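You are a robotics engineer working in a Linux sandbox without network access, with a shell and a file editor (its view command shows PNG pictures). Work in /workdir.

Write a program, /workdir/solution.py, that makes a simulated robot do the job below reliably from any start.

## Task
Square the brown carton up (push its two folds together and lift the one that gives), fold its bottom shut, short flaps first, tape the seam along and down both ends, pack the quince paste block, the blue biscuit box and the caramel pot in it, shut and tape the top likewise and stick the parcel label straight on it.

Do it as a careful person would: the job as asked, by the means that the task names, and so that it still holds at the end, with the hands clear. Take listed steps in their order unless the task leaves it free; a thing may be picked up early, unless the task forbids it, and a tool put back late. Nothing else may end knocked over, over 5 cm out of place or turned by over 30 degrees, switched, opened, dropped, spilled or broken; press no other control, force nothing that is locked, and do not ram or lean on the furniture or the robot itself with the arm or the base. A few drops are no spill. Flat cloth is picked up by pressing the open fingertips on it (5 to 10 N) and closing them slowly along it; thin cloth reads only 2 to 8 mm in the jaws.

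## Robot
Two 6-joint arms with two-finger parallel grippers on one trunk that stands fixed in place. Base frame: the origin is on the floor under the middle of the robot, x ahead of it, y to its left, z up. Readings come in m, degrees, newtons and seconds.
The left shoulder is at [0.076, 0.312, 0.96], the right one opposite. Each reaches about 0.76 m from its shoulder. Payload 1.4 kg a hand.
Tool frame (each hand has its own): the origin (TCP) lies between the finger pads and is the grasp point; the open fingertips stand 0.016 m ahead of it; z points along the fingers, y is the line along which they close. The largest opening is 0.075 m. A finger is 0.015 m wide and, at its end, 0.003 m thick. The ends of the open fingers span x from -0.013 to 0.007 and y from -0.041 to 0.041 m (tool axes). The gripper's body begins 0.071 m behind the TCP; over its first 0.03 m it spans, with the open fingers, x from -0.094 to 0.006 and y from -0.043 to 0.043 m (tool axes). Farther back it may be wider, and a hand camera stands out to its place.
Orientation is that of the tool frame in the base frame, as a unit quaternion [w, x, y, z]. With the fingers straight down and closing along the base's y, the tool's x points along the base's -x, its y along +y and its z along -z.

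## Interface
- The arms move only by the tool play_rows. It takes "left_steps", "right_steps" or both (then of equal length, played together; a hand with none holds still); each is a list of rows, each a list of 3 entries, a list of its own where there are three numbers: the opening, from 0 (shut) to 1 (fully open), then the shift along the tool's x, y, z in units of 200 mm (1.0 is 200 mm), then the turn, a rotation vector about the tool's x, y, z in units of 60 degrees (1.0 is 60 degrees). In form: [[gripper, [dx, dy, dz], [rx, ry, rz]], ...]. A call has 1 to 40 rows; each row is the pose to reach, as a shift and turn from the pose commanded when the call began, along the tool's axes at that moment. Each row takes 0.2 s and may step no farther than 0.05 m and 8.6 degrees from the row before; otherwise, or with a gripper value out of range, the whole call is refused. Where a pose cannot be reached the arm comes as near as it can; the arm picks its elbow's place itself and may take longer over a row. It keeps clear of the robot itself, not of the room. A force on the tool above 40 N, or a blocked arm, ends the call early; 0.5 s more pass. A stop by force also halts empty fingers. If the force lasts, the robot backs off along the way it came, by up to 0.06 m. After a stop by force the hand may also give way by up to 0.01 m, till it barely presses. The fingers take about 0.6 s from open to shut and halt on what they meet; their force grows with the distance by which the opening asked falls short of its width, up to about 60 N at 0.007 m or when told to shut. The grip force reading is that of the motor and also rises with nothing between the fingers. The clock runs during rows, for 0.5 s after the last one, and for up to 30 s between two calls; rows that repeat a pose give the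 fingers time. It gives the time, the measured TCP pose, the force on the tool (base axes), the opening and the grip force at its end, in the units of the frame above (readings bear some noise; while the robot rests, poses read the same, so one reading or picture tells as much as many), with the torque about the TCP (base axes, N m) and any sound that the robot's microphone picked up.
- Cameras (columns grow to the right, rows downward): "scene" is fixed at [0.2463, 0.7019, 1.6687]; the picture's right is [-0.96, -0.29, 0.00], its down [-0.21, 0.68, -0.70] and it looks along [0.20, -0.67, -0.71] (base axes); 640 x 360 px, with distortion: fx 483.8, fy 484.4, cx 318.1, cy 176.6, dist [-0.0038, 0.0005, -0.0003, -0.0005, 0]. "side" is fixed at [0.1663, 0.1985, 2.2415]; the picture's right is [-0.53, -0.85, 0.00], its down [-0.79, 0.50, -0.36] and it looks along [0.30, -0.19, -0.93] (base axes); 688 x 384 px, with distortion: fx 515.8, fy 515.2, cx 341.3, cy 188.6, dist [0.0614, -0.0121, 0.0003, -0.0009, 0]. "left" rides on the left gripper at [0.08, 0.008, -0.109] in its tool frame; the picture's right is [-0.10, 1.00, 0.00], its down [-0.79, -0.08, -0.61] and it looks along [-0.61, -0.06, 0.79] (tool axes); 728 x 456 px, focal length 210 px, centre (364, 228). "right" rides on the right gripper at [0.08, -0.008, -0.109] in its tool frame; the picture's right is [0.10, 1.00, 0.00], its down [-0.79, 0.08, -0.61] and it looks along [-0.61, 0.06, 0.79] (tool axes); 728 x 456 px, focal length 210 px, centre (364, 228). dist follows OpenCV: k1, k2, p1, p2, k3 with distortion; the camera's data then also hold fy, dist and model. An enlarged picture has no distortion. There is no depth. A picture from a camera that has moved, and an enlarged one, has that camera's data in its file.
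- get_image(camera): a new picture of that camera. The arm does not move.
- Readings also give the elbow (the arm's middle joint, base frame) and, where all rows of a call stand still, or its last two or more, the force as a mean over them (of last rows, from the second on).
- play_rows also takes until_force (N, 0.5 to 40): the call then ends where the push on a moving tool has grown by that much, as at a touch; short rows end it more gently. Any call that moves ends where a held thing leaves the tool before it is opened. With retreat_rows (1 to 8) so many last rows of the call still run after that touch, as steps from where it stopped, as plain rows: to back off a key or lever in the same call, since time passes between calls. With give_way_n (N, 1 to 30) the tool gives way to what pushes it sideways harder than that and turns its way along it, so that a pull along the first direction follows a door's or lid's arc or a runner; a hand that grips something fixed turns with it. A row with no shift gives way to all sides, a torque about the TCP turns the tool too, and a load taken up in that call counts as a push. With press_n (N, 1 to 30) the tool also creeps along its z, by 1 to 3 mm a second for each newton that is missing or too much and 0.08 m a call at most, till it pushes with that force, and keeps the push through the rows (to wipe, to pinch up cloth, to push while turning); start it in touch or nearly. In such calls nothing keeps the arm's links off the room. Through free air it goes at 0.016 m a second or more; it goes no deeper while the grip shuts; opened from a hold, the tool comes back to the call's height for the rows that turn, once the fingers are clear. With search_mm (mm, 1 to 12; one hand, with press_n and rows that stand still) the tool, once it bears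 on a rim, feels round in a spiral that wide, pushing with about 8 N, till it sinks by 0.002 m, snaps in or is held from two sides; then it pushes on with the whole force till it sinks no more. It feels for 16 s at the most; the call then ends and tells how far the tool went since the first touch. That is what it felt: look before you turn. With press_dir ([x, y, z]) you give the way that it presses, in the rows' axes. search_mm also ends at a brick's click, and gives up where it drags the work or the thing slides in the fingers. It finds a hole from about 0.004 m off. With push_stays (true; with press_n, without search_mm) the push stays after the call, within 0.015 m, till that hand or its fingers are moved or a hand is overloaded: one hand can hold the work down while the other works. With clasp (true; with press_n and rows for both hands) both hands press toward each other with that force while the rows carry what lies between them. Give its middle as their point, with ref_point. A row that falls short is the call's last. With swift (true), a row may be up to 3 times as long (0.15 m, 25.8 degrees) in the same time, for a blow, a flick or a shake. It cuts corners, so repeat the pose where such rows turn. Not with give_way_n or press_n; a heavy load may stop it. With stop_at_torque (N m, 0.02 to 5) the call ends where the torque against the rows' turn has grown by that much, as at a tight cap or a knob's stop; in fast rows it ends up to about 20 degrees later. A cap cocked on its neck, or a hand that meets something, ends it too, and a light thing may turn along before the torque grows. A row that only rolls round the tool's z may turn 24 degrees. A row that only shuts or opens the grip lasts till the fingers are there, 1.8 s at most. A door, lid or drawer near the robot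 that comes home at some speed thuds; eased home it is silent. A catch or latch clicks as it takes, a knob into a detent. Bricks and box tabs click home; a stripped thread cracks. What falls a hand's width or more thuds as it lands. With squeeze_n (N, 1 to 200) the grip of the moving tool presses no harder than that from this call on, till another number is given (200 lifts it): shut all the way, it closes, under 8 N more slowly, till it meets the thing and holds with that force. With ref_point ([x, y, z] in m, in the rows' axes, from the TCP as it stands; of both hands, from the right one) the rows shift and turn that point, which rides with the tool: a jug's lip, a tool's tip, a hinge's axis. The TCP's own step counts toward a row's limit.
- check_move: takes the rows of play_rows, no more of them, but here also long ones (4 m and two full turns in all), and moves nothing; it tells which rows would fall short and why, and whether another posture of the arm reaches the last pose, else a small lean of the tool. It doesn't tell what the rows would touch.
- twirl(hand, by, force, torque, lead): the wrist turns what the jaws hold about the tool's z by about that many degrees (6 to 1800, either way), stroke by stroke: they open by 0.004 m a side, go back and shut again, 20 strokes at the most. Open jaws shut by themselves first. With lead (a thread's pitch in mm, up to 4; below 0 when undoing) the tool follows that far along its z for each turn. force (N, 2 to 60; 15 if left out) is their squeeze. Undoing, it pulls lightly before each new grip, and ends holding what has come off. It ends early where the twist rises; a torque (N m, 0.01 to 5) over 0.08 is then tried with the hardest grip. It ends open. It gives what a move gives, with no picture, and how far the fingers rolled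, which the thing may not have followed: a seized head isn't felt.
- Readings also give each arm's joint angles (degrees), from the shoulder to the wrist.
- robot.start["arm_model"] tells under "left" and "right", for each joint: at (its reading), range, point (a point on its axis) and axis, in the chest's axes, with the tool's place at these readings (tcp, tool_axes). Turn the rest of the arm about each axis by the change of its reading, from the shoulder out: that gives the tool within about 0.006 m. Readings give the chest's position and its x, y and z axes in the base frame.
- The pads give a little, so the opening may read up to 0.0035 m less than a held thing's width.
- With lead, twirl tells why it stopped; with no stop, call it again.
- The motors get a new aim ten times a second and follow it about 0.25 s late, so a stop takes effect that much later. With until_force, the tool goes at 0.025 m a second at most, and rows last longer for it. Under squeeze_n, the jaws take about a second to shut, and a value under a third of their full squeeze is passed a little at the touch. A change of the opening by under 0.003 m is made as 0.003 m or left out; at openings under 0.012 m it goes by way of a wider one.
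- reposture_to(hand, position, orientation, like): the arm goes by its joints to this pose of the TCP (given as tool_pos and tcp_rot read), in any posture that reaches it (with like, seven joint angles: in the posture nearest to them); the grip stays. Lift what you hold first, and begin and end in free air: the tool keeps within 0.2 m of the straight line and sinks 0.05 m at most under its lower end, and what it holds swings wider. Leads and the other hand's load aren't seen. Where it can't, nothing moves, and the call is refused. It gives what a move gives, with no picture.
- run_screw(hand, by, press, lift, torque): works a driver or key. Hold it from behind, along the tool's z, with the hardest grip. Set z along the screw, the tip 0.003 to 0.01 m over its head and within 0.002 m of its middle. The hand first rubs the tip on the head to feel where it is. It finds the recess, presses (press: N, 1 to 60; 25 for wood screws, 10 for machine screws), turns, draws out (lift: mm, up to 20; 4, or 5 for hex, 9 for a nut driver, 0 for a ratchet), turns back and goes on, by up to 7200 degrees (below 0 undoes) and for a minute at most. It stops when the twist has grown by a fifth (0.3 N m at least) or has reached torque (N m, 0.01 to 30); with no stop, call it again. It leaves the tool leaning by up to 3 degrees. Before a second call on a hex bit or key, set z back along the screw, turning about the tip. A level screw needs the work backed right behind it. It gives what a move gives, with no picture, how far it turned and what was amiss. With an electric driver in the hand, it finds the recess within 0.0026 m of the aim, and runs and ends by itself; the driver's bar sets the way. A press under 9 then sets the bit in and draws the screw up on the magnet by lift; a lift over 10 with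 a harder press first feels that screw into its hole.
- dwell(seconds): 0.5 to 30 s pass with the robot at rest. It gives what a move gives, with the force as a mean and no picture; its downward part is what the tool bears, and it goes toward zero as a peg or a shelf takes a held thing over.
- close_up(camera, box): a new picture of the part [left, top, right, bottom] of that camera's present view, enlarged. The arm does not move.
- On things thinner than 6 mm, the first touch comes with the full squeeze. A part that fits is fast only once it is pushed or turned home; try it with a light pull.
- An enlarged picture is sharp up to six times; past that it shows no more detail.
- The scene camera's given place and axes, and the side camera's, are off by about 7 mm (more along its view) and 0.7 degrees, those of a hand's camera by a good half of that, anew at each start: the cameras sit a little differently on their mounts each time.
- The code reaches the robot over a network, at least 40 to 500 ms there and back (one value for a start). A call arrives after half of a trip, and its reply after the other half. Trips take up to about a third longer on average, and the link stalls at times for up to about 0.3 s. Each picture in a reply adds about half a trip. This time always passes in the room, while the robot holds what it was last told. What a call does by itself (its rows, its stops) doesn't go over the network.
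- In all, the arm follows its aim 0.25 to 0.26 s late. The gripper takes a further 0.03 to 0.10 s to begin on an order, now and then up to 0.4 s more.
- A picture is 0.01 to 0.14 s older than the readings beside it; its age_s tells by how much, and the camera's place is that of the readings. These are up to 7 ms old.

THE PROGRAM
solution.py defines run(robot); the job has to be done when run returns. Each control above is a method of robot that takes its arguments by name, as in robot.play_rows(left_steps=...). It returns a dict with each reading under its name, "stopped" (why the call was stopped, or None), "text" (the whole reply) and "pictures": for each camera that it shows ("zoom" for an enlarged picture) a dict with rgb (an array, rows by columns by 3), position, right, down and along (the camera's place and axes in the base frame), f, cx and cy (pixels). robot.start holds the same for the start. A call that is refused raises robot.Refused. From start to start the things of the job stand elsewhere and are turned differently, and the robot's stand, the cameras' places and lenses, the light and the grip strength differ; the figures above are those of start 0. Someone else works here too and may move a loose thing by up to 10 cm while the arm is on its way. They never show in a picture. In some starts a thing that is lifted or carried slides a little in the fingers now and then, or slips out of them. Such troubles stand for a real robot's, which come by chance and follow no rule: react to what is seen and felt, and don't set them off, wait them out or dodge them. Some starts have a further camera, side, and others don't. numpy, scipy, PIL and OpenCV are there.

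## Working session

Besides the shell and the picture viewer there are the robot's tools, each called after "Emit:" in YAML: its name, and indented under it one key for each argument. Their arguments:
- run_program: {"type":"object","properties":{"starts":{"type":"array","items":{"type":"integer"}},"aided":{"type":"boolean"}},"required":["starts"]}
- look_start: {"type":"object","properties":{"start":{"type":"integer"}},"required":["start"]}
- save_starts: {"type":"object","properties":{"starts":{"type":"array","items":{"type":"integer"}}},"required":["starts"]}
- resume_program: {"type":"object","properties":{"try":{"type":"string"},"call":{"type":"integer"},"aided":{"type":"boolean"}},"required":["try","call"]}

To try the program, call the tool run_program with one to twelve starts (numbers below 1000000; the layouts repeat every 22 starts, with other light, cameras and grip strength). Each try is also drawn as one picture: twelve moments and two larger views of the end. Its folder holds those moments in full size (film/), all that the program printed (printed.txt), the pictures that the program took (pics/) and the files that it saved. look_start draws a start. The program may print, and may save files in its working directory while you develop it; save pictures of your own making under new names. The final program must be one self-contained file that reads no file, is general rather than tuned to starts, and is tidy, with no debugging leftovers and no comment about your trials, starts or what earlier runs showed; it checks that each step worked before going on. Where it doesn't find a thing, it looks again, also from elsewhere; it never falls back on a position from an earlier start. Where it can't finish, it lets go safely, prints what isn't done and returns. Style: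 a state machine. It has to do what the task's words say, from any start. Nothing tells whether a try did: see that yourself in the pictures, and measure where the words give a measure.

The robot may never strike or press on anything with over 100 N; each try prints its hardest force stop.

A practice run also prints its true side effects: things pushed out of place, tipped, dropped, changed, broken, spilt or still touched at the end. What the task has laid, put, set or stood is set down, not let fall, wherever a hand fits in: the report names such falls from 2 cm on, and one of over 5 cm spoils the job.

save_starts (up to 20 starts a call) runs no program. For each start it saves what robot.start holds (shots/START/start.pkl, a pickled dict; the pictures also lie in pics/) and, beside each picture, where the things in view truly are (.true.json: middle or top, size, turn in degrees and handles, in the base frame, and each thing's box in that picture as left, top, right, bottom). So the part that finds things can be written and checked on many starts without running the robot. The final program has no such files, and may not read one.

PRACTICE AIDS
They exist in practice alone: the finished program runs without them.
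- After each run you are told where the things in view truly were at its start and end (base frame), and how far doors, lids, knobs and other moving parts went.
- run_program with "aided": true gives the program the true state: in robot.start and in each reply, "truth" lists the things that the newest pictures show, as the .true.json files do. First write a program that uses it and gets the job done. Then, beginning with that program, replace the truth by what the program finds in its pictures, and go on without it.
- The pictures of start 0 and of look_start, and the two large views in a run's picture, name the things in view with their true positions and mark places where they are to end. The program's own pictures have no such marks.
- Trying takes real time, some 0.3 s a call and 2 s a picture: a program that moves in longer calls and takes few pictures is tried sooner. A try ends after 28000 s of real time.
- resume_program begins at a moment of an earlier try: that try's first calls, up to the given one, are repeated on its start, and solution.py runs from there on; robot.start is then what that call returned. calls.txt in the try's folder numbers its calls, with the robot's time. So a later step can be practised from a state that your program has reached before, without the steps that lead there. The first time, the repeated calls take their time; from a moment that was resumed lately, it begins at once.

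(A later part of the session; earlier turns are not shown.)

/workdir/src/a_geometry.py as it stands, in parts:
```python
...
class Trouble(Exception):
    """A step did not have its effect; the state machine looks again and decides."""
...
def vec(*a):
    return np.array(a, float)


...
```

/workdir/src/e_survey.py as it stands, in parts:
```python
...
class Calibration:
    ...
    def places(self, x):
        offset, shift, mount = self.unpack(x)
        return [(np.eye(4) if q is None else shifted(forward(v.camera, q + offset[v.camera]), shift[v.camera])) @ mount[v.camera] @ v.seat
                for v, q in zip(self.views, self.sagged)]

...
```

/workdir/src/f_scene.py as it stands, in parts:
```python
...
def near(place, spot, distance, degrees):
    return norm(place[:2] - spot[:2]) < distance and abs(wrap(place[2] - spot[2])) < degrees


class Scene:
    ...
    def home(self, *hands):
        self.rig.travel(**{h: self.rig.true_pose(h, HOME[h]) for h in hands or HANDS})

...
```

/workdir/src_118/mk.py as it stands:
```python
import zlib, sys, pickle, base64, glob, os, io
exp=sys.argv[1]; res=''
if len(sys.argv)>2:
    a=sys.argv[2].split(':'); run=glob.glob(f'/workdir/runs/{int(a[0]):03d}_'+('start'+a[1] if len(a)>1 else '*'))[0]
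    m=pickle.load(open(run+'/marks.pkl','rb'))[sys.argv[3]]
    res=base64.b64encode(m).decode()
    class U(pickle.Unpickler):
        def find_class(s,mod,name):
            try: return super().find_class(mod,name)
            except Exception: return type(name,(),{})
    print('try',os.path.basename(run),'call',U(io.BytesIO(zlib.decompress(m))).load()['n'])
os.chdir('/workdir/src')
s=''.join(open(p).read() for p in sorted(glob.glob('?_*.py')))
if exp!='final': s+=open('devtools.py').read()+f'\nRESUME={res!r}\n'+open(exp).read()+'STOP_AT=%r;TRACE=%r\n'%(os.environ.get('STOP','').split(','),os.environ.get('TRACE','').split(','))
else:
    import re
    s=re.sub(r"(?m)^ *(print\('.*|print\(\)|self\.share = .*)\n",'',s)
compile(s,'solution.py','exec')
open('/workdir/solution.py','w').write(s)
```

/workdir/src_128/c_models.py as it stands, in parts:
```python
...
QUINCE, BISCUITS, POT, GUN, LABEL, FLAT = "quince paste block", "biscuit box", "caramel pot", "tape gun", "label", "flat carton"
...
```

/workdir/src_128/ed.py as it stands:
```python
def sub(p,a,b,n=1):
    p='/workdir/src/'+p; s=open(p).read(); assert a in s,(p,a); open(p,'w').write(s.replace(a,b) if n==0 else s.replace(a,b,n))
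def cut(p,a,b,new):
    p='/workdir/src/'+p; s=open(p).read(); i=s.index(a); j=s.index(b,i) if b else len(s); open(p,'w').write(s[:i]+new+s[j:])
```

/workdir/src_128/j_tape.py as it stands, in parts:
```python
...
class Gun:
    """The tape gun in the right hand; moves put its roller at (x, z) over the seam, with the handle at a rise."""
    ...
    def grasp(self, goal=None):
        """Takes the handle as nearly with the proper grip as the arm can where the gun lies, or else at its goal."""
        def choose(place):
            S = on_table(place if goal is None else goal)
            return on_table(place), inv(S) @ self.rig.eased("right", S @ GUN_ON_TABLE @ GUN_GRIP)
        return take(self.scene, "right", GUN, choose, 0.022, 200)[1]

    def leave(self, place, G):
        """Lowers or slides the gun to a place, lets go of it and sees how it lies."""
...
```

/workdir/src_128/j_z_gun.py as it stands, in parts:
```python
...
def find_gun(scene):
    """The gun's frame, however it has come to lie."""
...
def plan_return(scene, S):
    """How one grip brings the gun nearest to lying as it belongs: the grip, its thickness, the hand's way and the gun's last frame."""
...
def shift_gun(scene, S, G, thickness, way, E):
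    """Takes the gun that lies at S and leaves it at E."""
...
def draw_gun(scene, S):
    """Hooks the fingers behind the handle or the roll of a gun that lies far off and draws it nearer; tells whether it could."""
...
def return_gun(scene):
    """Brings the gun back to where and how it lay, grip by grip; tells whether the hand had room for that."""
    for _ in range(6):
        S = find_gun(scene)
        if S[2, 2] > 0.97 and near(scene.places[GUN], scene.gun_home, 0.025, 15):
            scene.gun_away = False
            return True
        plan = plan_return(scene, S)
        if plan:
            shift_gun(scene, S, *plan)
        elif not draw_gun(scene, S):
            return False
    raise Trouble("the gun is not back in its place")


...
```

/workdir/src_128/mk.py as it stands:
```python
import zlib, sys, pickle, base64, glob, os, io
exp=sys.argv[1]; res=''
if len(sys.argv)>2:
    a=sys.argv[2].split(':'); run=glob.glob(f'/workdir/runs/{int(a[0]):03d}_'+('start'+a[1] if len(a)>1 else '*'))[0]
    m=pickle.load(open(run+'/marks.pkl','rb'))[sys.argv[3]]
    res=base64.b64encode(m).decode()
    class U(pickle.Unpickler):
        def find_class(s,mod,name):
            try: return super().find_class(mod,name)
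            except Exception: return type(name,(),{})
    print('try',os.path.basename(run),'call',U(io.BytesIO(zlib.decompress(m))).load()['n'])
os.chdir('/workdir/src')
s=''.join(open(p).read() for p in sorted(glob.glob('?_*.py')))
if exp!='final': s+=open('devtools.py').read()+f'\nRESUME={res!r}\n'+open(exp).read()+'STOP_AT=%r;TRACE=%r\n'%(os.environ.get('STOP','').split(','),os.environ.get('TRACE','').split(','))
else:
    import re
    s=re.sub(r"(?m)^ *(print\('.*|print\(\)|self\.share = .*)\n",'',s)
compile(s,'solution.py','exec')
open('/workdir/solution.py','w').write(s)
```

```bash
cd /workdir/src; cat > /tmp/e.py <<'EOF'
from ed import *
cut('j_z_gun.py','''    for _ in range(6):
        S = find_gun''','''    raise Trouble("the gun is not back''','''    gun, home = Gun(scene), scene.gun_home
    for _ in range(7):
        S = find_gun(scene)
        flat = S[2, 2] > 0.97
        if flat and near(scene.places[GUN], home, 0.025, 15):
            scene.gun_away = False
            return True
        plan = plan_return(scene, S)
        if plan and flat and near(scene.places[GUN], vec(*plan[-1][:2, 3], home[2]), 0.03, 15):
            gun.leave(home, gun.grasp(home))        # the arm can't carry it farther, only slide it
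        elif plan:
            shift_gun(scene, S, *plan)
        elif not draw_gun(scene, S):
            return False
''')
EOF
PYTHONPATH=. python3 /tmp/e.py; python3 mk.py x8.py 130:137 return_gun640
```

```text
try 130_start137 call 640
```

Emit:
resume_program:
  try: "130_start137"
  call: 640
  aided: true

```text
start 137: the program ran to its end; ended at 1458 s after 199 calls; force stops 0; side effects: none; picture: runs/131_start137/film.png
truly, at the start (base frame, m): brown carton middle [0.452, -0.273, 0.742], turned -72.0 degrees; quince paste block middle [0.382, -0.014, 0.758], turned -116.0 degrees; brown carton inside top [0.409, -0.287, 0.813], turned -72.0 degrees; blue biscuit box middle [0.452, 0.155, 0.761], turned -137.0 degrees; caramel pot middle [0.536, 0.048, 0.764], turned -176.0 degrees; parcel label middle [0.684, -0.047, 0.815], turned -108.0 degrees; brown carton left bottom flap middle [0.362, -0.266, 0.748], turned to 0.0 degrees (shut 90.0, open 0.0); brown carton front bottom flap middle [0.37, -0.3, 0.742], turned to 0.0 degrees (shut 90.0, open 0.0); brown carton left wall middle [0.441, -0.24, 0.748], turned to 2.0 degrees (shut 90.0, open 0.0); brown carton back bottom flap middle [0.413, -0.433, 0.751], turned to 0.0 degrees (shut 90.0, open 0.0); brown carton left top flap middle [0.519, -0.214, 0.748], turned to 0.0 degrees (shut 90.0, open 0.0); brown carton right bottom flap middle [0.428, -0.465, 0.744], turned to -0.0 degrees (shut 90.0, open 0.0); brown carton back wall middle [0.495, -0.406, 0.751], turned to 178.0 degrees (shut 90.0, open 0.0); brown carton front top flap middle [0.534, -0.246, 0.742], turned to 0.0 degrees (shut 90.0, open 0.0); brown carton right wall middle [0.506, -0.44, 0.744],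 turned to 2.0 degrees (shut 90.0, open 0.0); brown carton back top flap middle [0.577, -0.379, 0.751], turned to 0.0 degrees (shut 90.0, open 0.0)
truly, at the end (base frame, m): brown carton middle [0.517, -0.1, 0.792], turned -7.0 degrees; quince paste block middle [0.525, -0.176, 0.806], turned 173.0 degrees; brown carton inside top [0.508, -0.171, 0.748], turned -7.0 degrees; caramel pot middle [0.445, -0.167, 0.771], turned 88.0 degrees; parcel label middle [0.512, -0.149, 0.845], turned -97.0 degrees; brown carton left top flap middle [0.438, -0.162, 0.839], turned to 89.9 degrees (shut 90.0, open 0.0); brown carton back top flap middle [0.505, -0.207, 0.843], turned to 90.2 degrees (shut 90.0, open 0.0); brown carton left wall middle [0.403, -0.158, 0.792], turned to 89.5 degrees (shut 90.0, open 0.0); brown carton back wall middle [0.5, -0.243, 0.792], turned to 90.5 degrees (shut 90.0, open 0.0); brown carton front top flap middle [0.513, -0.135, 0.843], turned to 90.2 degrees (shut 90.0, open 0.0); brown carton right top flap middle [0.579, -0.18, 0.839], turned to 89.9 degrees (shut 90.0, open 0.0)
truly, parts that move: brown carton left bottom flap turns from 90 (shut) to 0 (open) degrees: 0 at the start, 0 to 117.8 on the way, 89.7 at the end; brown carton front bottom flap turns from 90 (shut) to 0 (open) degrees: 0 at the start, -0.1 to 90.4 on the way, 90 at the end; brown carton left wall turns from 90 (shut) to 0 (open) degrees: 2 at the start, 2 to 135 on the way, 89.5 at the end; brown carton back bottom flap turns from 90 (shut) to 0 (open) degrees: 0 at the start, -11.8 to 90.4 on the way, 90 at the end; brown carton left top flap turns from 90 (shut) to 0 (open) degrees: 0 at the start, -78.3 to 117.5 on the way, 89.9 at the end; brown carton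 right bottom flap turns from 90 (shut) to 0 (open) degrees: -0 at the start, -0 to 117.7 on the way, 89.7 at the end; brown carton back wall turns from 90 (shut) to 0 (open) degrees: 178 at the start, 45 to 178 on the way, 90.5 at the end; brown carton front top flap turns from 90 (shut) to 0 (open) degrees: 0 at the start, -22.1 to 90.4 on the way, 90.2 at the end
smooth run 5 8
```

```bash
cd /workdir/src; python3 mk.py final; python3 lint.py; rm -rf /workdir/src_131; cp -r /workdir/src /workdir/src_131; cp /workdir/solution.py /workdir/solution_131.py; python3 mk.py x8.py
```

```text
unused globals []
attrs only stored []
lines 2641 longest 183 over140 25 triple 0
never loaded []
```

Emit:
run_program:
  starts: [146,147,148,149,150,151,152,153,154,155,156,157]
  aided: true

```text
start 146: the program ran to its end; ended at 911 s after 561 calls; force stops 0; side effects: none; picture: runs/132_start146/film.png
truly, at the start (base frame, m): brown carton middle [0.475, -0.18, 0.742], turned -90.0 degrees; quince paste block middle [0.586, 0.156, 0.758], turned 172.0 degrees; brown carton inside top [0.43, -0.18, 0.813], turned -90.0 degrees; blue biscuit box middle [0.396, 0.177, 0.761], turned 178.0 degrees; caramel pot middle [0.63, -0.091, 0.764], turned -176.0 degrees; parcel label middle [0.665, 0.01, 0.815], turned -90.0 degrees; brown carton left bottom flap middle [0.393, -0.145, 0.748], turned to 0.0 degrees (shut 90.0, open 0.0); brown carton front bottom flap middle [0.389, -0.18, 0.742], turned to 0.0 degrees (shut 90.0, open 0.0); brown carton back bottom flap middle [0.389, -0.32, 0.751], turned to 0.0 degrees (shut 90.0, open 0.0); brown carton left wall middle [0.475, -0.145, 0.748], turned to 2.0 degrees (shut 90.0, open 0.0); brown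 carton back wall middle [0.475, -0.32, 0.751], turned to 178.0 degrees (shut 90.0, open 0.0); brown carton right wall middle [0.475, -0.355, 0.744], turned to 2.0 degrees (shut 90.0, open 0.0); brown carton left top flap middle [0.557, -0.145, 0.748], turned to 0.0 degrees (shut 90.0, open 0.0); brown carton front top flap middle [0.561, -0.18, 0.742], turned to 0.0 degrees (shut 90.0, open 0.0); brown carton back top flap middle [0.561, -0.32, 0.751], turned to 0.0 degrees (shut 90.0, open 0.0)
truly, at the end (base frame, m): brown carton middle [0.507, -0.101, 0.792], turned -9.0 degrees; quince paste block middle [0.531, -0.179, 0.807], turned -10.0 degrees; brown carton inside top [0.495, -0.172, 0.748], turned -9.0 degrees; blue biscuit box middle [0.533, -0.184, 0.768], turned -10.0 degrees; caramel pot middle [0.433, -0.168, 0.771], turned 115.0 degrees; parcel label middle [0.502, -0.143, 0.845], turned -99.0 degrees; brown carton left top flap middle [0.425, -0.16, 0.839], turned to 89.9 degrees (shut 90.0, open 0.0); brown carton back top flap middle [0.489, -0.208, 0.843], turned to 90.2 degrees (shut 90.0, open 0.0); brown carton back wall middle [0.484, -0.243, 0.792], turned to 90.1 degrees (shut 90.0, open 0.0); brown carton left wall middle [0.39, -0.155, 0.792], turned to 89.9 degrees (shut 90.0, open 0.0); brown carton front top flap middle [0.501, -0.136, 0.843], turned to 90.2 degrees (shut 90.0, open 0.0); brown carton right top flap middle [0.565, -0.183, 0.839], turned to 89.9 degrees (shut 90.0, open 0.0); brown carton left bottom flap middle [0.425, -0.16, 0.745], turned to 89.7 degrees (shut 90.0, open 0.0); brown carton back bottom flap middle [0.489, -0.208, 0.742], turned to 90.0 degrees (shut 90.0, open 0.0); brown carton right wall middle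 [0.601, -0.189, 0.792], turned to 89.9 degrees (shut 90.0, open 0.0); brown carton front bottom flap middle [0.501, -0.136, 0.742], turned to 90.0 degrees (shut 90.0, open 0.0)
truly, parts that move: brown carton left bottom flap turns from 90 (shut) to 0 (open) degrees: 0 at the start, -0.1 to 117.6 on the way, 89.7 at the end; brown carton front bottom flap turns from 90 (shut) to 0 (open) degrees: 0 at the start, -0.8 to 90.3 on the way, 90 at the end; brown carton back bottom flap turns from 90 (shut) to 0 (open) degrees: 0 at the start, -12.2 to 90.4 on the way, 90 at the end; brown carton left wall turns from 90 (shut) to 0 (open) degrees: 2 at the start, 2 to 135 on the way, 89.9 at the end; brown carton back wall turns from 90 (shut) to 0 (open) degrees: 178 at the start, 45 to 178 on the way, 90.1 at the end; brown carton right wall turns from 90 (shut) to 0 (open) degrees: 2 at the start, 2 to 135 on the way, 89.9 at the end; brown carton left top flap turns from 90 (shut) to 0 (open) degrees: 0 at the start, -73.2 to 117.7 on the way, 89.9 at the end; brown carton front top flap turns from 90 (shut) to 0 (open) degrees: 0 at the start, -21.6 to 90.3 on the way, 90.2 at the end
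smooth run 20 8

start 147: the program ran to its end; ended at 1025 s after 559 calls; force stops 0; side effects: none; picture: runs/132_start147/film.png
truly, at the start (base frame, m): brown carton middle [0.504, -0.199, 0.742], turned -91.0 degrees; quince paste block middle [0.656, 0.097, 0.758], turned -137.0 degrees; brown carton inside top [0.459, -0.198, 0.813], turned -91.0 degrees; blue biscuit box middle [0.498, 0.011, 0.761], turned -131.0 degrees; caramel pot middle [0.545, 0.233, 0.764], turned -57.0 degrees; parcel label middle [0.708, -0.081, 0.815], turned -90.0 degrees; brown carton left bottom flap middle [0.422, -0.162, 0.748], turned to 0.0 degrees (shut 90.0, open 0.0); brown carton front bottom flap middle [0.417, -0.197, 0.742], turned to 0.0 degrees (shut 90.0, open 0.0); brown carton back bottom flap middle [0.414, -0.337, 0.751], turned to 0.0 degrees (shut 90.0, open 0.0); brown carton left wall middle [0.504, -0.164, 0.748], turned to 2.0 degrees (shut 90.0, open 0.0); brown carton back wall middle [0.501, -0.339, 0.751], turned to 178.0 degrees (shut 90.0, open 0.0); brown carton left top flap middle [0.587, -0.166, 0.748], turned to 0.0 degrees (shut 90.0, open 0.0); brown carton front top flap middle [0.59, -0.201, 0.742], turned to 0.0 degrees (shut 90.0, open 0.0); brown carton back top flap middle [0.587, -0.341, 0.751], turned to 0.0 degrees (shut 90.0, open 0.0); label feeder middle [0.734, -0.081, 0.777], turned -90.0 degrees
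truly, at the end (base frame, m): brown carton middle [0.499, -0.102, 0.792], turned -8.0 degrees; quince paste block middle [0.507, -0.179, 0.806], turned -8.0 degrees; brown carton inside top [0.489, -0.173, 0.748], turned -8.0 degrees; blue biscuit box middle [0.515, -0.179, 0.768], turned 172.0 degrees; caramel pot middle [0.427, -0.169, 0.771], turned -156.0 degrees; parcel label middle [0.493, -0.147, 0.846], turned -98.0 degrees; brown carton left top flap middle [0.418, -0.164, 0.839], turned to 89.9 degrees (shut 90.0, open 0.0); brown carton back top flap middle [0.484, -0.209, 0.843], turned to 90.2 degrees (shut 90.0, open 0.0); brown carton back wall middle [0.479, -0.244, 0.792], turned to 90.0 degrees (shut 90.0, open 0.0); brown carton left wall middle [0.383, -0.159, 0.792], turned to 90.0 degrees (shut 90.0, open 0.0); brown carton front top flap middle [0.494, -0.138, 0.843], turned to 90.2 degrees (shut 90.0, open 0.0); brown carton right top flap middle [0.559, -0.183, 0.839], turned to 89.9 degrees (shut 90.0, open 0.0); brown carton left bottom flap middle [0.418, -0.164, 0.745], turned to 89.7 degrees (shut 90.0, open 0.0); brown carton back bottom flap middle [0.484, -0.209, 0.742], turned to 90.0 degrees (shut 90.0, open 0.0); brown carton right wall middle [0.595, -0.188, 0.792], turned to 90.0 degrees (shut 90.0, open 0.0); brown carton front bottom flap middle [0.494, -0.138, 0.742], turned to 90.0 degrees (shut 90.0, open 0.0)
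truly, parts that move: brown carton left bottom flap turns from 90 (shut) to 0 (open) degrees: 0 at the start, 0 to 117.6 on the way, 89.7 at the end; brown carton front bottom flap turns from 90 (shut) to 0 (open) degrees: 0 at the start, -1 to 90.4 on the way, 90 at the end; brown carton back bottom flap turns from 90 (shut) to 0 (open) degrees: 0 at the start, -12.4 to 90.4 on the way, 90 at the end; brown carton left wall turns from 90 (shut) to 0 (open) degrees: 2 at the start, 2 to 135 on the way, 90 at the end; brown carton back wall turns from 90 (shut) to 0 (open) degrees: 178 at the start, 45 to 178 on the way, 90 at the end; brown carton left top flap turns from 90 (shut) to 0 (open) degrees: 0 at the start, -73.9 to 117.8 on the way, 89.9 at the end; brown carton front top flap turns from 90 (shut) to 0 (open) degrees: 0 at the start, -19.8 to 90.4 on the way, 90.2 at the end; brown carton back top flap turns from 90 (shut) to 0 (open) degrees: 0 at the start, -15.7 to 90.4 on the way, 90.2 at the end
smooth run 20 8

start 148: the program ran to its end; ended at 974 s after 559 calls; force stops 0; side effects: none; picture: runs/132_start148/film.png
truly, at the start (base frame, m): brown carton middle [0.548, -0.193, 0.742], turned -99.0 degrees; quince paste block middle [0.43, 0.005, 0.758], turned -6.0 degrees; brown carton inside top [0.504, -0.186, 0.813], turned -99.0 degrees; blue biscuit box middle [0.61, 0.052, 0.761], turned -167.0 degrees; caramel pot middle [0.384, 0.144, 0.764], turned 163.0 degrees; parcel label middle [0.715, 0.01, 0.815], turned -90.0 degrees; brown carton back bottom flap middle [0.442, -0.318, 0.751], turned to 0.0 degrees (shut 90.0, open 0.0); brown carton front bottom flap middle [0.463, -0.18, 0.742], turned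 to 0.0 degrees (shut 90.0, open 0.0); brown carton left bottom flap middle [0.472, -0.146, 0.748], turned to 0.0 degrees (shut 90.0, open 0.0); brown carton right bottom flap middle [0.441, -0.353, 0.744], turned to -0.0 degrees (shut 90.0, open 0.0); brown carton back wall middle [0.527, -0.331, 0.751], turned to 178.0 degrees (shut 90.0, open 0.0); brown carton left wall middle [0.553, -0.158, 0.748], turned to 2.0 degrees (shut 90.0, open 0.0); brown carton back top flap middle [0.613, -0.344, 0.751], turned to 0.0 degrees (shut 90.0, open 0.0); brown carton front top flap middle [0.633, -0.205, 0.742], turned to 0.0 degrees (shut 90.0, open 0.0); brown carton left top flap middle [0.635, -0.17, 0.748], turned to 0.0 degrees (shut 90.0, open 0.0); red tape gun middle [0.564, -0.566, 0.769], turned 10.0 degrees
truly, at the end (base frame, m): brown carton middle [0.507, -0.098, 0.792], turned -9.0 degrees; quince paste block middle [0.519, -0.173, 0.806], turned 172.0 degrees; brown carton inside top [0.496, -0.169, 0.748], turned -9.0 degrees; blue biscuit box middle [0.525, -0.174, 0.768], turned 171.0 degrees; caramel pot middle [0.434, -0.165, 0.771], turned 170.0 degrees; parcel label middle [0.501, -0.142, 0.845], turned -98.0 degrees; brown carton left top flap middle [0.426, -0.158, 0.839], turned to 89.9 degrees (shut 90.0, open 0.0); brown carton back top flap middle [0.491, -0.205, 0.843], turned to 90.2 degrees (shut 90.0, open 0.0); brown carton back wall middle [0.486, -0.24, 0.792], turned to 90.1 degrees (shut 90.0, open 0.0); brown carton left wall middle [0.391, -0.153, 0.792], turned to 89.9 degrees (shut 90.0, open 0.0); brown carton front top flap middle [0.502, -0.134, 0.843], turned to 90.2 degrees (shut 90.0, open 0.0); brown carton right top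 flap middle [0.567, -0.18, 0.839], turned to 89.9 degrees (shut 90.0, open 0.0); brown carton left bottom flap middle [0.426, -0.158, 0.745], turned to 89.7 degrees (shut 90.0, open 0.0); brown carton back bottom flap middle [0.491, -0.205, 0.742], turned to 90.0 degrees (shut 90.0, open 0.0); brown carton right wall middle [0.602, -0.186, 0.792], turned to 89.9 degrees (shut 90.0, open 0.0); brown carton front bottom flap middle [0.502, -0.134, 0.742], turned to 90.0 degrees (shut 90.0, open 0.0)
truly, parts that move: brown carton back bottom flap turns from 90 (shut) to 0 (open) degrees: 0 at the start, -12.1 to 90.4 on the way, 90 at the end; brown carton front bottom flap turns from 90 (shut) to 0 (open) degrees: 0 at the start, -1.1 to 90.4 on the way, 90 at the end; brown carton left bottom flap turns from 90 (shut) to 0 (open) degrees: 0 at the start, 0 to 117.4 on the way, 89.7 at the end; brown carton right bottom flap turns from 90 (shut) to 0 (open) degrees: -0 at the start, -0 to 117.8 on the way, 89.7 at the end; brown carton back wall turns from 90 (shut) to 0 (open) degrees: 178 at the start, 45 to 178 on the way, 90.1 at the end; brown carton left wall turns from 90 (shut) to 0 (open) degrees: 2 at the start, 2 to 135 on the way, 89.9 at the end; brown carton back top flap turns from 90 (shut) to 0 (open) degrees: 0 at the start, -15.3 to 90.4 on the way, 90.2 at the end; brown carton front top flap turns from 90 (shut) to 0 (open) degrees: 0 at the start, -21.2 to 90.4 on the way, 90.2 at the end
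smooth run 20 8

start 149: the program ran to its end; ended at 969 s after 600 calls; force stops 0; side effects: none; picture: runs/132_start149/film.png
truly, at the start (base frame, m): brown carton middle [0.452, -0.148, 0.742], turned -76.0 degrees; quince paste block middle [0.464, 0.109, 0.758], turned -156.0 degrees; brown carton inside top [0.409, -0.16, 0.813], turned -76.0 degrees; blue biscuit box middle [0.675, 0.213, 0.761], turned -93.0 degrees; caramel pot middle [0.479, 0.22, 0.764], turned 71.0 degrees; parcel label middle [0.67, 0.068, 0.815], turned -93.0 degrees; brown carton left bottom flap middle [0.364, -0.135, 0.748], turned to 0.0 degrees (shut 90.0, open 0.0); brown carton front bottom flap middle [0.369, -0.17, 0.742], turned to 0.0 degrees (shut 90.0, open 0.0); brown carton left wall middle [0.444, -0.114, 0.748], turned to 2.0 degrees (shut 90.0, open 0.0); brown carton back bottom flap middle [0.403, -0.305, 0.751], turned to 0.0 degrees (shut 90.0, open 0.0); brown carton left top flap middle [0.523, -0.094, 0.748], turned to 0.0 degrees (shut 90.0, open 0.0); brown carton back wall middle [0.487, -0.284, 0.751], turned to 178.0 degrees (shut 90.0, open 0.0); brown carton front top flap middle [0.536, -0.127, 0.742], turned to 0.0 degrees (shut 90.0, open 0.0); brown carton back top flap middle [0.571, -0.263, 0.751], turned to 0.0 degrees (shut 90.0, open 0.0)
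truly, at the end (base frame, m): brown carton middle [0.498, -0.099, 0.792], turned -9.0 degrees; quince paste block middle [0.537, -0.177, 0.807], turned -9.0 degrees; brown carton inside top [0.486, -0.17, 0.748], turned -9.0 degrees; blue biscuit box middle [0.516, -0.176, 0.768], turned 170.0 degrees; caramel pot middle [0.425, -0.163, 0.771], turned 77.0 degrees; parcel label middle [0.494, -0.14, 0.846], turned -99.0 degrees; brown carton left top flap middle [0.416, -0.158, 0.839], turned to 89.9 degrees (shut 90.0, open 0.0); brown carton back top flap middle [0.481, -0.206, 0.843], turned to 90.2 degrees (shut 90.0, open 0.0); brown carton back wall middle [0.475, -0.241, 0.792], turned to 90.2 degrees (shut 90.0, open 0.0); brown carton left wall middle [0.381, -0.153, 0.792], turned to 89.8 degrees (shut 90.0, open 0.0); brown carton front top flap middle [0.492, -0.134, 0.843], turned to 90.3 degrees (shut 90.0, open 0.0); brown carton right top flap middle [0.557, -0.182, 0.839], turned to 89.9 degrees (shut 90.0, open 0.0); brown carton left bottom flap middle [0.416, -0.158, 0.745], turned to 89.7 degrees (shut 90.0, open 0.0); brown carton back bottom flap middle [0.481, -0.206, 0.742], turned to 90.0 degrees (shut 90.0, open 0.0); brown carton right wall middle [0.592, -0.188, 0.792], turned to 89.8 degrees (shut 90.0, open 0.0); brown carton front bottom flap middle [0.492, -0.134, 0.742], turned to 90.0 degrees (shut 90.0, open 0.0)
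truly, parts that move: brown carton left bottom flap turns from 90 (shut) to 0 (open) degrees: 0 at the start, 0 to 117.7 on the way, 89.7 at the end; brown carton front bottom flap turns from 90 (shut) to 0 (open) degrees: 0 at the start, -2.5 to 90.4 on the way, 90 at the end; brown carton left wall turns from 90 (shut) to 0 (open) degrees: 2 at the start, 2 to 135 on the way, 89.8 at the end; brown carton back bottom flap turns from 90 (shut) to 0 (open) degrees: 0 at the start, -12.4 to 90.4 on the way, 90 at the end; brown carton left top flap turns from 90 (shut) to 0 (open) degrees: 0 at the start, -75 to 117.6 on the way, 89.9 at the end; brown carton back wall turns from 90 (shut) to 0 (open) degrees: 178 at the start, 45 to 178 on the way, 90.2 at the end; brown carton front top flap turns from 90 (shut) to 0 (open) degrees: 0 at the start, -19.2 to 90.3 on the way, 90.3 at the end; brown carton back top flap turns from 90 (shut) to 0 (open) degrees: 0 at the start, -14.5 to 90.4 on the way, 90.2 at the end
!364[the quince paste block can't be taken where it is] 24 8

start 150: the program ran to its end; ended at 942 s after 561 calls; force stops 0; side effects: none; picture: runs/132_start150/film.png
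truly, at the start (base frame, m): quince paste block middle [0.38, -0.03, 0.758], turned 18.0 degrees; brown carton inside top [0.457, -0.287, 0.813], turned -76.0 degrees; blue biscuit box middle [0.501, -0.059, 0.761], turned -91.0 degrees; caramel pot middle [0.558, 0.065, 0.764], turned -84.0 degrees; parcel label middle [0.665, -0.085, 0.815], turned -72.0 degrees; brown carton left bottom flap middle [0.411, -0.263, 0.748], turned to 0.0 degrees (shut 90.0, open 0.0); brown carton front bottom flap middle [0.416, -0.298, 0.742], turned to 0.0 degrees (shut 90.0, open 0.0); brown carton left wall middle [0.491, -0.242, 0.748], turned to 2.0 degrees (shut 90.0, open 0.0); brown carton back bottom flap middle [0.451, -0.433, 0.751], turned to 0.0 degrees (shut 90.0, open 0.0); brown carton right bottom flap middle [0.463, -0.466, 0.744], turned to -0.0 degrees (shut 90.0, open 0.0); brown carton back wall middle [0.534, -0.412, 0.751], turned to 178.0 degrees (shut 90.0, open 0.0); brown carton left top flap middle [0.571, -0.222, 0.748], turned to 0.0 degrees (shut 90.0, open 0.0); brown carton front top flap middle [0.583, -0.255, 0.742], turned to 0.0 degrees (shut 90.0, open 0.0); brown carton right wall middle [0.543, -0.446, 0.744], turned to 2.0 degrees (shut 90.0, open 0.0); brown carton back top flap middle [0.618, -0.39, 0.751], turned to 0.0 degrees (shut 90.0, open 0.0); brown carton right top flap middle [0.623, -0.425, 0.744], turned to -0.0 degrees (shut 90.0, open 0.0)
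truly, at the end (base frame, m): brown carton middle [0.503, -0.142, 0.792], turned -14.0 degrees; parcel label middle [0.496, -0.185, 0.845], turned -104.0 degrees; brown carton left top flap middle [0.417, -0.194, 0.839], turned to 89.9 degrees (shut 90.0, open 0.0); brown carton back top flap middle [0.477, -0.246, 0.843], turned to 90.2 degrees (shut 90.0, open 0.0); brown carton back wall middle [0.468, -0.281, 0.792], turned to 90.3 degrees (shut 90.0, open 0.0); brown carton left wall middle [0.382, -0.185, 0.792], turned to 89.7 degrees (shut 90.0, open 0.0); brown carton front top flap middle [0.494, -0.176, 0.843], turned to 90.2 degrees (shut 90.0, open 0.0); brown carton right top flap middle [0.554, -0.229, 0.839], turned to 89.9 degrees (shut 90.0, open 0.0); brown carton right wall middle [0.589, -0.238, 0.792], turned to 89.7 degrees (shut 90.0, open 0.0)
truly, parts that move: brown carton left bottom flap turns from 90 (shut) to 0 (open) degrees: 0 at the start, 0 to 117.5 on the way, 89.7 at the end; brown carton front bottom flap turns from 90 (shut) to 0 (open) degrees: 0 at the start, -0.5 to 90.4 on the way, 90 at the end; brown carton left wall turns from 90 (shut) to 0 (open) degrees: 2 at the start, 2 to 135 on the way, 89.7 at the end; brown carton back bottom flap turns from 90 (shut) to 0 (open) degrees: 0 at the start, -11.9 to 90.4 on the way, 90 at the end; brown carton right bottom flap turns from 90 (shut) to 0 (open) degrees: -0 at the start, -0 to 117.7 on the way, 89.7 at the end; brown carton back wall turns from 90 (shut) to 0 (open) degrees: 178 at the start, 45 to 178 on the way, 90.3 at the end; brown carton left top flap turns from 90 (shut) to 0 (open) degrees: 0 at the start, -77.1 to 117.7 on the way, 89.9 at the end; brown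 carton front top flap turns from 90 (shut) to 0 (open) degrees: 0 at the start, -19.1 to 90.4 on the way, 90.2 at the end
smooth run 21 8

start 151: the program ran to its end; ended at 985 s after 500 calls; force stops 0; side effects: none; picture: runs/132_start151/film.png
truly, at the start (base frame, m): brown carton middle [0.425, -0.08, 0.742], turned -90.0 degrees; quince paste block middle [0.511, 0.296, 0.758], turned -148.0 degrees; brown carton inside top [0.38, -0.08, 0.813], turned -90.0 degrees; blue biscuit box middle [0.32, 0.164, 0.761], turned 138.0 degrees; caramel pot middle [0.375, 0.326, 0.764], turned -109.0 degrees; parcel label middle [0.615, 0.11, 0.815], turned -90.0 degrees; brown carton left bottom flap middle [0.343, -0.045, 0.748], turned to 0.0 degrees (shut 90.0, open 0.0); brown carton front bottom flap middle [0.339, -0.08, 0.742], turned to 0.0 degrees (shut 90.0, open 0.0); brown carton left wall middle [0.425, -0.045, 0.748], turned to 2.0 degrees (shut 90.0, open 0.0); brown carton back bottom flap middle [0.339, -0.22, 0.751], turned to 0.0 degrees (shut 90.0, open 0.0); brown carton back wall middle [0.425, -0.22, 0.751], turned to 178.0 degrees (shut 90.0, open 0.0); brown carton left top flap middle [0.507, -0.045, 0.748], turned to 0.0 degrees (shut 90.0, open 0.0); brown carton front top flap middle [0.511, -0.08, 0.742], turned to 0.0 degrees (shut 90.0, open 0.0); brown carton right wall middle [0.425, -0.255, 0.744], turned to 2.0 degrees (shut 90.0, open 0.0); brown carton back top flap middle [0.511, -0.22, 0.751], turned to 0.0 degrees (shut 90.0, open 0.0); label feeder middle [0.641, 0.11, 0.777], turned -90.0 degrees
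truly, at the end (base frame, m): brown carton middle [0.484, -0.12, 0.792], turned -11.0 degrees; quince paste block middle [0.494, -0.195, 0.806], turned -11.0 degrees; brown carton inside top [0.471, -0.19, 0.748], turned -11.0 degrees; blue biscuit box middle [0.499, -0.195, 0.768], turned -11.0 degrees; caramel pot middle [0.409, -0.181, 0.771], turned 134.0 degrees; parcel label middle [0.474, -0.163, 0.845], turned -101.0 degrees; brown carton back top flap middle [0.465, -0.226, 0.843], turned to 90.2 degrees (shut 90.0, open 0.0); brown carton left top flap middle [0.401, -0.177, 0.839], turned to 89.9 degrees (shut 90.0, open 0.0); brown carton back wall middle [0.458, -0.261, 0.792], turned to 90.5 degrees (shut 90.0, open 0.0); brown carton left wall middle [0.366, -0.17, 0.792], turned to 89.5 degrees (shut 90.0, open 0.0); brown carton front top flap middle [0.478, -0.155, 0.843], turned to 90.2 degrees (shut 90.0, open 0.0); brown carton right top flap middle [0.541, -0.204, 0.839], turned to 89.9 degrees (shut 90.0, open 0.0); red tape gun middle [0.46, -0.469, 0.769], turned 9.0 degrees; brown carton left bottom flap middle [0.401, -0.177, 0.745], turned to 89.7 degrees (shut 90.0, open 0.0); brown carton back bottom flap middle [0.465, -0.226, 0.742], turned to 90.0 degrees (shut 90.0, open 0.0); brown carton right wall middle [0.576, -0.211, 0.792], turned to 89.5 degrees (shut 90.0, open 0.0)
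truly, parts that move: brown carton left bottom flap turns from 90 (shut) to 0 (open) degrees: 0 at the start, 0 to 117.1 on the way, 89.7 at the end; brown carton front bottom flap turns from 90 (shut) to 0 (open) degrees: 0 at the start, 0 to 90.4 on the way, 90 at the end; brown carton left wall turns from 90 (shut) to 0 (open) degrees: 2 at the start, 2 to 135 on the way, 89.5 at the end; brown carton back bottom flap turns from 90 (shut) to 0 (open) degrees: 0 at the start, -12.9 to 90.4 on the way, 90 at the end; brown carton back wall turns from 90 (shut) to 0 (open) degrees: 178 at the start, 45 to 178 on the way, 90.5 at the end; brown carton left top flap turns from 90 (shut) to 0 (open) degrees: 0 at the start, -81.3 to 117.5 on the way, 89.9 at the end; brown carton front top flap turns from 90 (shut) to 0 (open) degrees: 0 at the start, -19.4 to 90.4 on the way, 90.2 at the end; brown carton right wall turns from 90 (shut) to 0 (open) degrees: 2 at the start, 2 to 135 on the way, 89.5 at the end
smooth run 20 8

start 152: the program ran to its end; ended at 1116 s after 522 calls; force stops 0; side effects: none; picture: runs/132_start152/film.png
truly, at the start (base frame, m): brown carton middle [0.493, -0.135, 0.742], turned -85.0 degrees; quince paste block middle [0.351, 0.084, 0.758], turned -114.0 degrees; brown carton inside top [0.448, -0.139, 0.813], turned -85.0 degrees; blue biscuit box middle [0.494, 0.097, 0.761], turned 32.0 degrees; caramel pot middle [0.385, 0.242, 0.764], turned -4.0 degrees; parcel label middle [0.63, 0.049, 0.815], turned -114.0 degrees; brown carton left bottom flap middle [0.407, -0.108, 0.748], turned to 0.0 degrees (shut 90.0, open 0.0); brown carton front bottom flap middle [0.407, -0.143, 0.742], turned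 to 0.0 degrees (shut 90.0, open 0.0); brown carton left wall middle [0.489, -0.1, 0.748], turned to 2.0 degrees (shut 90.0, open 0.0); brown carton back bottom flap middle [0.42, -0.282, 0.751], turned to 0.0 degrees (shut 90.0, open 0.0); brown carton back wall middle [0.506, -0.274, 0.751], turned to 178.0 degrees (shut 90.0, open 0.0); brown carton left top flap middle [0.571, -0.092, 0.748], turned to 0.0 degrees (shut 90.0, open 0.0); brown carton right wall middle [0.509, -0.309, 0.744], turned to 2.0 degrees (shut 90.0, open 0.0); brown carton front top flap middle [0.579, -0.127, 0.742], turned to 0.0 degrees (shut 90.0, open 0.0); brown carton back top flap middle [0.592, -0.266, 0.751], turned to 0.0 degrees (shut 90.0, open 0.0); label feeder middle [0.654, 0.038, 0.777], turned -114.0 degrees
truly, at the end (base frame, m): brown carton middle [0.498, -0.1, 0.792], turned -8.0 degrees; quince paste block middle [0.51, -0.174, 0.806], turned 173.0 degrees; brown carton inside top [0.489, -0.171, 0.748], turned -8.0 degrees; blue biscuit box middle [0.52, -0.176, 0.768], turned 173.0 degrees; caramel pot middle [0.428, -0.166, 0.771], turned -102.0 degrees; parcel label middle [0.494, -0.143, 0.845], turned -97.0 degrees; brown carton left top flap middle [0.419, -0.161, 0.839], turned to 89.9 degrees (shut 90.0, open 0.0); brown carton back top flap middle [0.485, -0.207, 0.843], turned to 90.2 degrees (shut 90.0, open 0.0); brown carton back wall middle [0.48, -0.242, 0.792], turned to 90.6 degrees (shut 90.0, open 0.0); brown carton left wall middle [0.383, -0.157, 0.792], turned to 89.4 degrees (shut 90.0, open 0.0); brown carton front top flap middle [0.493, -0.135, 0.843], turned to 90.2 degrees (shut 90.0, open 0.0); brown carton right top flap middle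 [0.56, -0.181, 0.839], turned to 89.9 degrees (shut 90.0, open 0.0); red tape gun middle [0.45, -0.512, 0.769], turned 4.0 degrees; brown carton left bottom flap middle [0.419, -0.161, 0.745], turned to 89.7 degrees (shut 90.0, open 0.0); brown carton back bottom flap middle [0.485, -0.207, 0.742], turned to 90.0 degrees (shut 90.0, open 0.0); brown carton right wall middle [0.595, -0.186, 0.792], turned to 89.4 degrees (shut 90.0, open 0.0)
truly, parts that move: brown carton left bottom flap turns from 90 (shut) to 0 (open) degrees: 0 at the start, 0 to 117.8 on the way, 89.7 at the end; brown carton front bottom flap turns from 90 (shut) to 0 (open) degrees: 0 at the start, 0 to 90.4 on the way, 90 at the end; brown carton left wall turns from 90 (shut) to 0 (open) degrees: 2 at the start, 2 to 135 on the way, 89.4 at the end; brown carton back bottom flap turns from 90 (shut) to 0 (open) degrees: 0 at the start, -12.8 to 90.4 on the way, 90 at the end; brown carton back wall turns from 90 (shut) to 0 (open) degrees: 178 at the start, 45 to 178 on the way, 90.6 at the end; brown carton left top flap turns from 90 (shut) to 0 (open) degrees: 0 at the start, -70.4 to 118 on the way, 89.9 at the end; brown carton right wall turns from 90 (shut) to 0 (open) degrees: 2 at the start, 2 to 135 on the way, 89.4 at the end; brown carton front top flap turns from 90 (shut) to 0 (open) degrees: 0 at the start, -18.5 to 90.4 on the way, 90.2 at the end
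smooth run 20 8

start 153: the program ran to its end; ended at 912 s after 526 calls; force stops 0; side effects: none; picture: runs/132_start153/film.png
truly, at the start (base frame, m): brown carton middle [0.455, -0.134, 0.742], turned -63.0 degrees; quince paste block middle [0.389, 0.071, 0.758], turned 145.0 degrees; brown carton inside top [0.415, -0.154, 0.813], turned -63.0 degrees; blue biscuit box middle [0.535, 0.156, 0.761], turned 152.0 degrees; caramel pot middle [0.389, 0.191, 0.764], turned -143.0 degrees; parcel label middle [0.668, 0.186, 0.815], turned -100.0 degrees; brown carton left bottom flap middle [0.366, -0.14, 0.748], turned to 0.0 degrees (shut 90.0, open 0.0); brown carton front bottom flap middle [0.378, -0.173, 0.742], turned to 0.0 degrees (shut 90.0, open 0.0); brown carton left wall middle [0.439, -0.103, 0.748], turned to 2.0 degrees (shut 90.0, open 0.0); brown carton back bottom flap middle [0.441, -0.298, 0.751], turned to 0.0 degrees (shut 90.0, open 0.0); brown carton left top flap middle [0.513, -0.065, 0.748], turned to 0.0 degrees (shut 90.0, open 0.0); brown carton front top flap middle [0.532, -0.095, 0.742], turned to 0.0 degrees (shut 90.0, open 0.0); brown carton back wall middle [0.518, -0.259, 0.751], turned to 178.0 degrees (shut 90.0, open 0.0); brown carton back top flap middle [0.595, -0.22, 0.751], turned to 0.0 degrees (shut 90.0, open 0.0)
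truly, at the end (base frame, m): brown carton middle [0.492, -0.105, 0.792], turned -8.0 degrees; quince paste block middle [0.503, -0.181, 0.806], turned -8.0 degrees; brown carton inside top [0.481, -0.176, 0.748], turned -8.0 degrees; blue biscuit box middle [0.512, -0.182, 0.768], turned -8.0 degrees; caramel pot middle [0.42, -0.17, 0.771], turned -121.0 degrees; parcel label middle [0.487, -0.149, 0.845], turned -99.0 degrees; brown carton left top flap middle [0.412, -0.165, 0.839], turned to 89.9 degrees (shut 90.0, open 0.0); brown carton back top flap middle [0.478, -0.212, 0.843], turned to 90.2 degrees (shut 90.0, open 0.0); brown carton back wall middle [0.472, -0.247, 0.792], turned to 90.7 degrees (shut 90.0, open 0.0); brown carton left wall middle [0.376, -0.161, 0.792], turned to 89.3 degrees (shut 90.0, open 0.0); brown carton front top flap middle [0.487, -0.14, 0.843], turned to 90.2 degrees (shut 90.0, open 0.0); brown carton right top flap middle [0.553, -0.187, 0.839], turned to 89.9 degrees (shut 90.0, open 0.0); brown carton left bottom flap middle [0.412, -0.165, 0.745], turned to 89.7 degrees (shut 90.0, open 0.0); brown carton back bottom flap middle [0.478, -0.212, 0.742], turned to 90.0 degrees (shut 90.0, open 0.0); brown carton right wall middle [0.588, -0.192, 0.792], turned to 89.3 degrees (shut 90.0, open 0.0); brown carton front bottom flap middle [0.487, -0.14, 0.742], turned to 90.0 degrees (shut 90.0, open 0.0)
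truly, parts that move: brown carton left bottom flap turns from 90 (shut) to 0 (open) degrees: 0 at the start, 0 to 117.7 on the way, 89.7 at the end; brown carton front bottom flap turns from 90 (shut) to 0 (open) degrees: 0 at the start, -1.3 to 90.4 on the way, 90 at the end; brown carton left wall turns from 90 (shut) to 0 (open) degrees: 2 at the start, 2 to 135 on the way, 89.3 at the end; brown carton back bottom flap turns from 90 (shut) to 0 (open) degrees: 0 at the start, -11.4 to 90.4 on the way, 90 at the end; brown carton left top flap turns from 90 (shut) to 0 (open) degrees: 0 at the start, -78.6 to 117.7 on the way, 89.9 at the end; brown carton front top flap turns from 90 (shut) to 0 (open) degrees: 0 at the start, -18.4 to 90.4 on the way, 90.2 at the end; brown carton back wall turns from 90 (shut) to 0 (open) degrees: 178 at the start, 45 to 178 on the way, 90.7 at the end; brown carton back top flap turns from 90 (shut) to 0 (open) degrees: 0 at the start, -15.6 to 90.4 on the way, 90.2 at the end
smooth run 20 8

start 154: the program ran to its end; ended at 992 s after 524 calls; force stops 0; side effects: none; picture: runs/132_start154/film.png
truly, at the start (base frame, m): brown carton middle [0.511, -0.118, 0.742], turned -80.0 degrees; quince paste block middle [0.629, 0.25, 0.758], turned 25.0 degrees; brown carton inside top [0.467, -0.125, 0.813], turned -80.0 degrees; blue biscuit box middle [0.497, 0.12, 0.761], turned -5.0 degrees; caramel pot middle [0.458, 0.241, 0.764], turned 73.0 degrees; parcel label middle [0.722, 0.029, 0.815], turned -103.0 degrees; brown carton left bottom flap middle [0.424, -0.097, 0.748], turned to 0.0 degrees (shut 90.0, open 0.0); brown carton front bottom flap middle [0.426, -0.132, 0.742],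 turned to 0.0 degrees (shut 90.0, open 0.0); brown carton back bottom flap middle [0.449, -0.27, 0.751], turned to 0.0 degrees (shut 90.0, open 0.0); brown carton left wall middle [0.505, -0.083, 0.748], turned to 2.0 degrees (shut 90.0, open 0.0); brown carton right bottom flap middle [0.459, -0.304, 0.744], turned to -0.0 degrees (shut 90.0, open 0.0); brown carton back wall middle [0.534, -0.256, 0.751], turned to 178.0 degrees (shut 90.0, open 0.0); brown carton right wall middle [0.54, -0.291, 0.744], turned to 2.0 degrees (shut 90.0, open 0.0); brown carton left top flap middle [0.586, -0.069, 0.748], turned to 0.0 degrees (shut 90.0, open 0.0); brown carton front top flap middle [0.596, -0.103, 0.742], turned to 0.0 degrees (shut 90.0, open 0.0); brown carton back top flap middle [0.62, -0.241, 0.751], turned to 0.0 degrees (shut 90.0, open 0.0)
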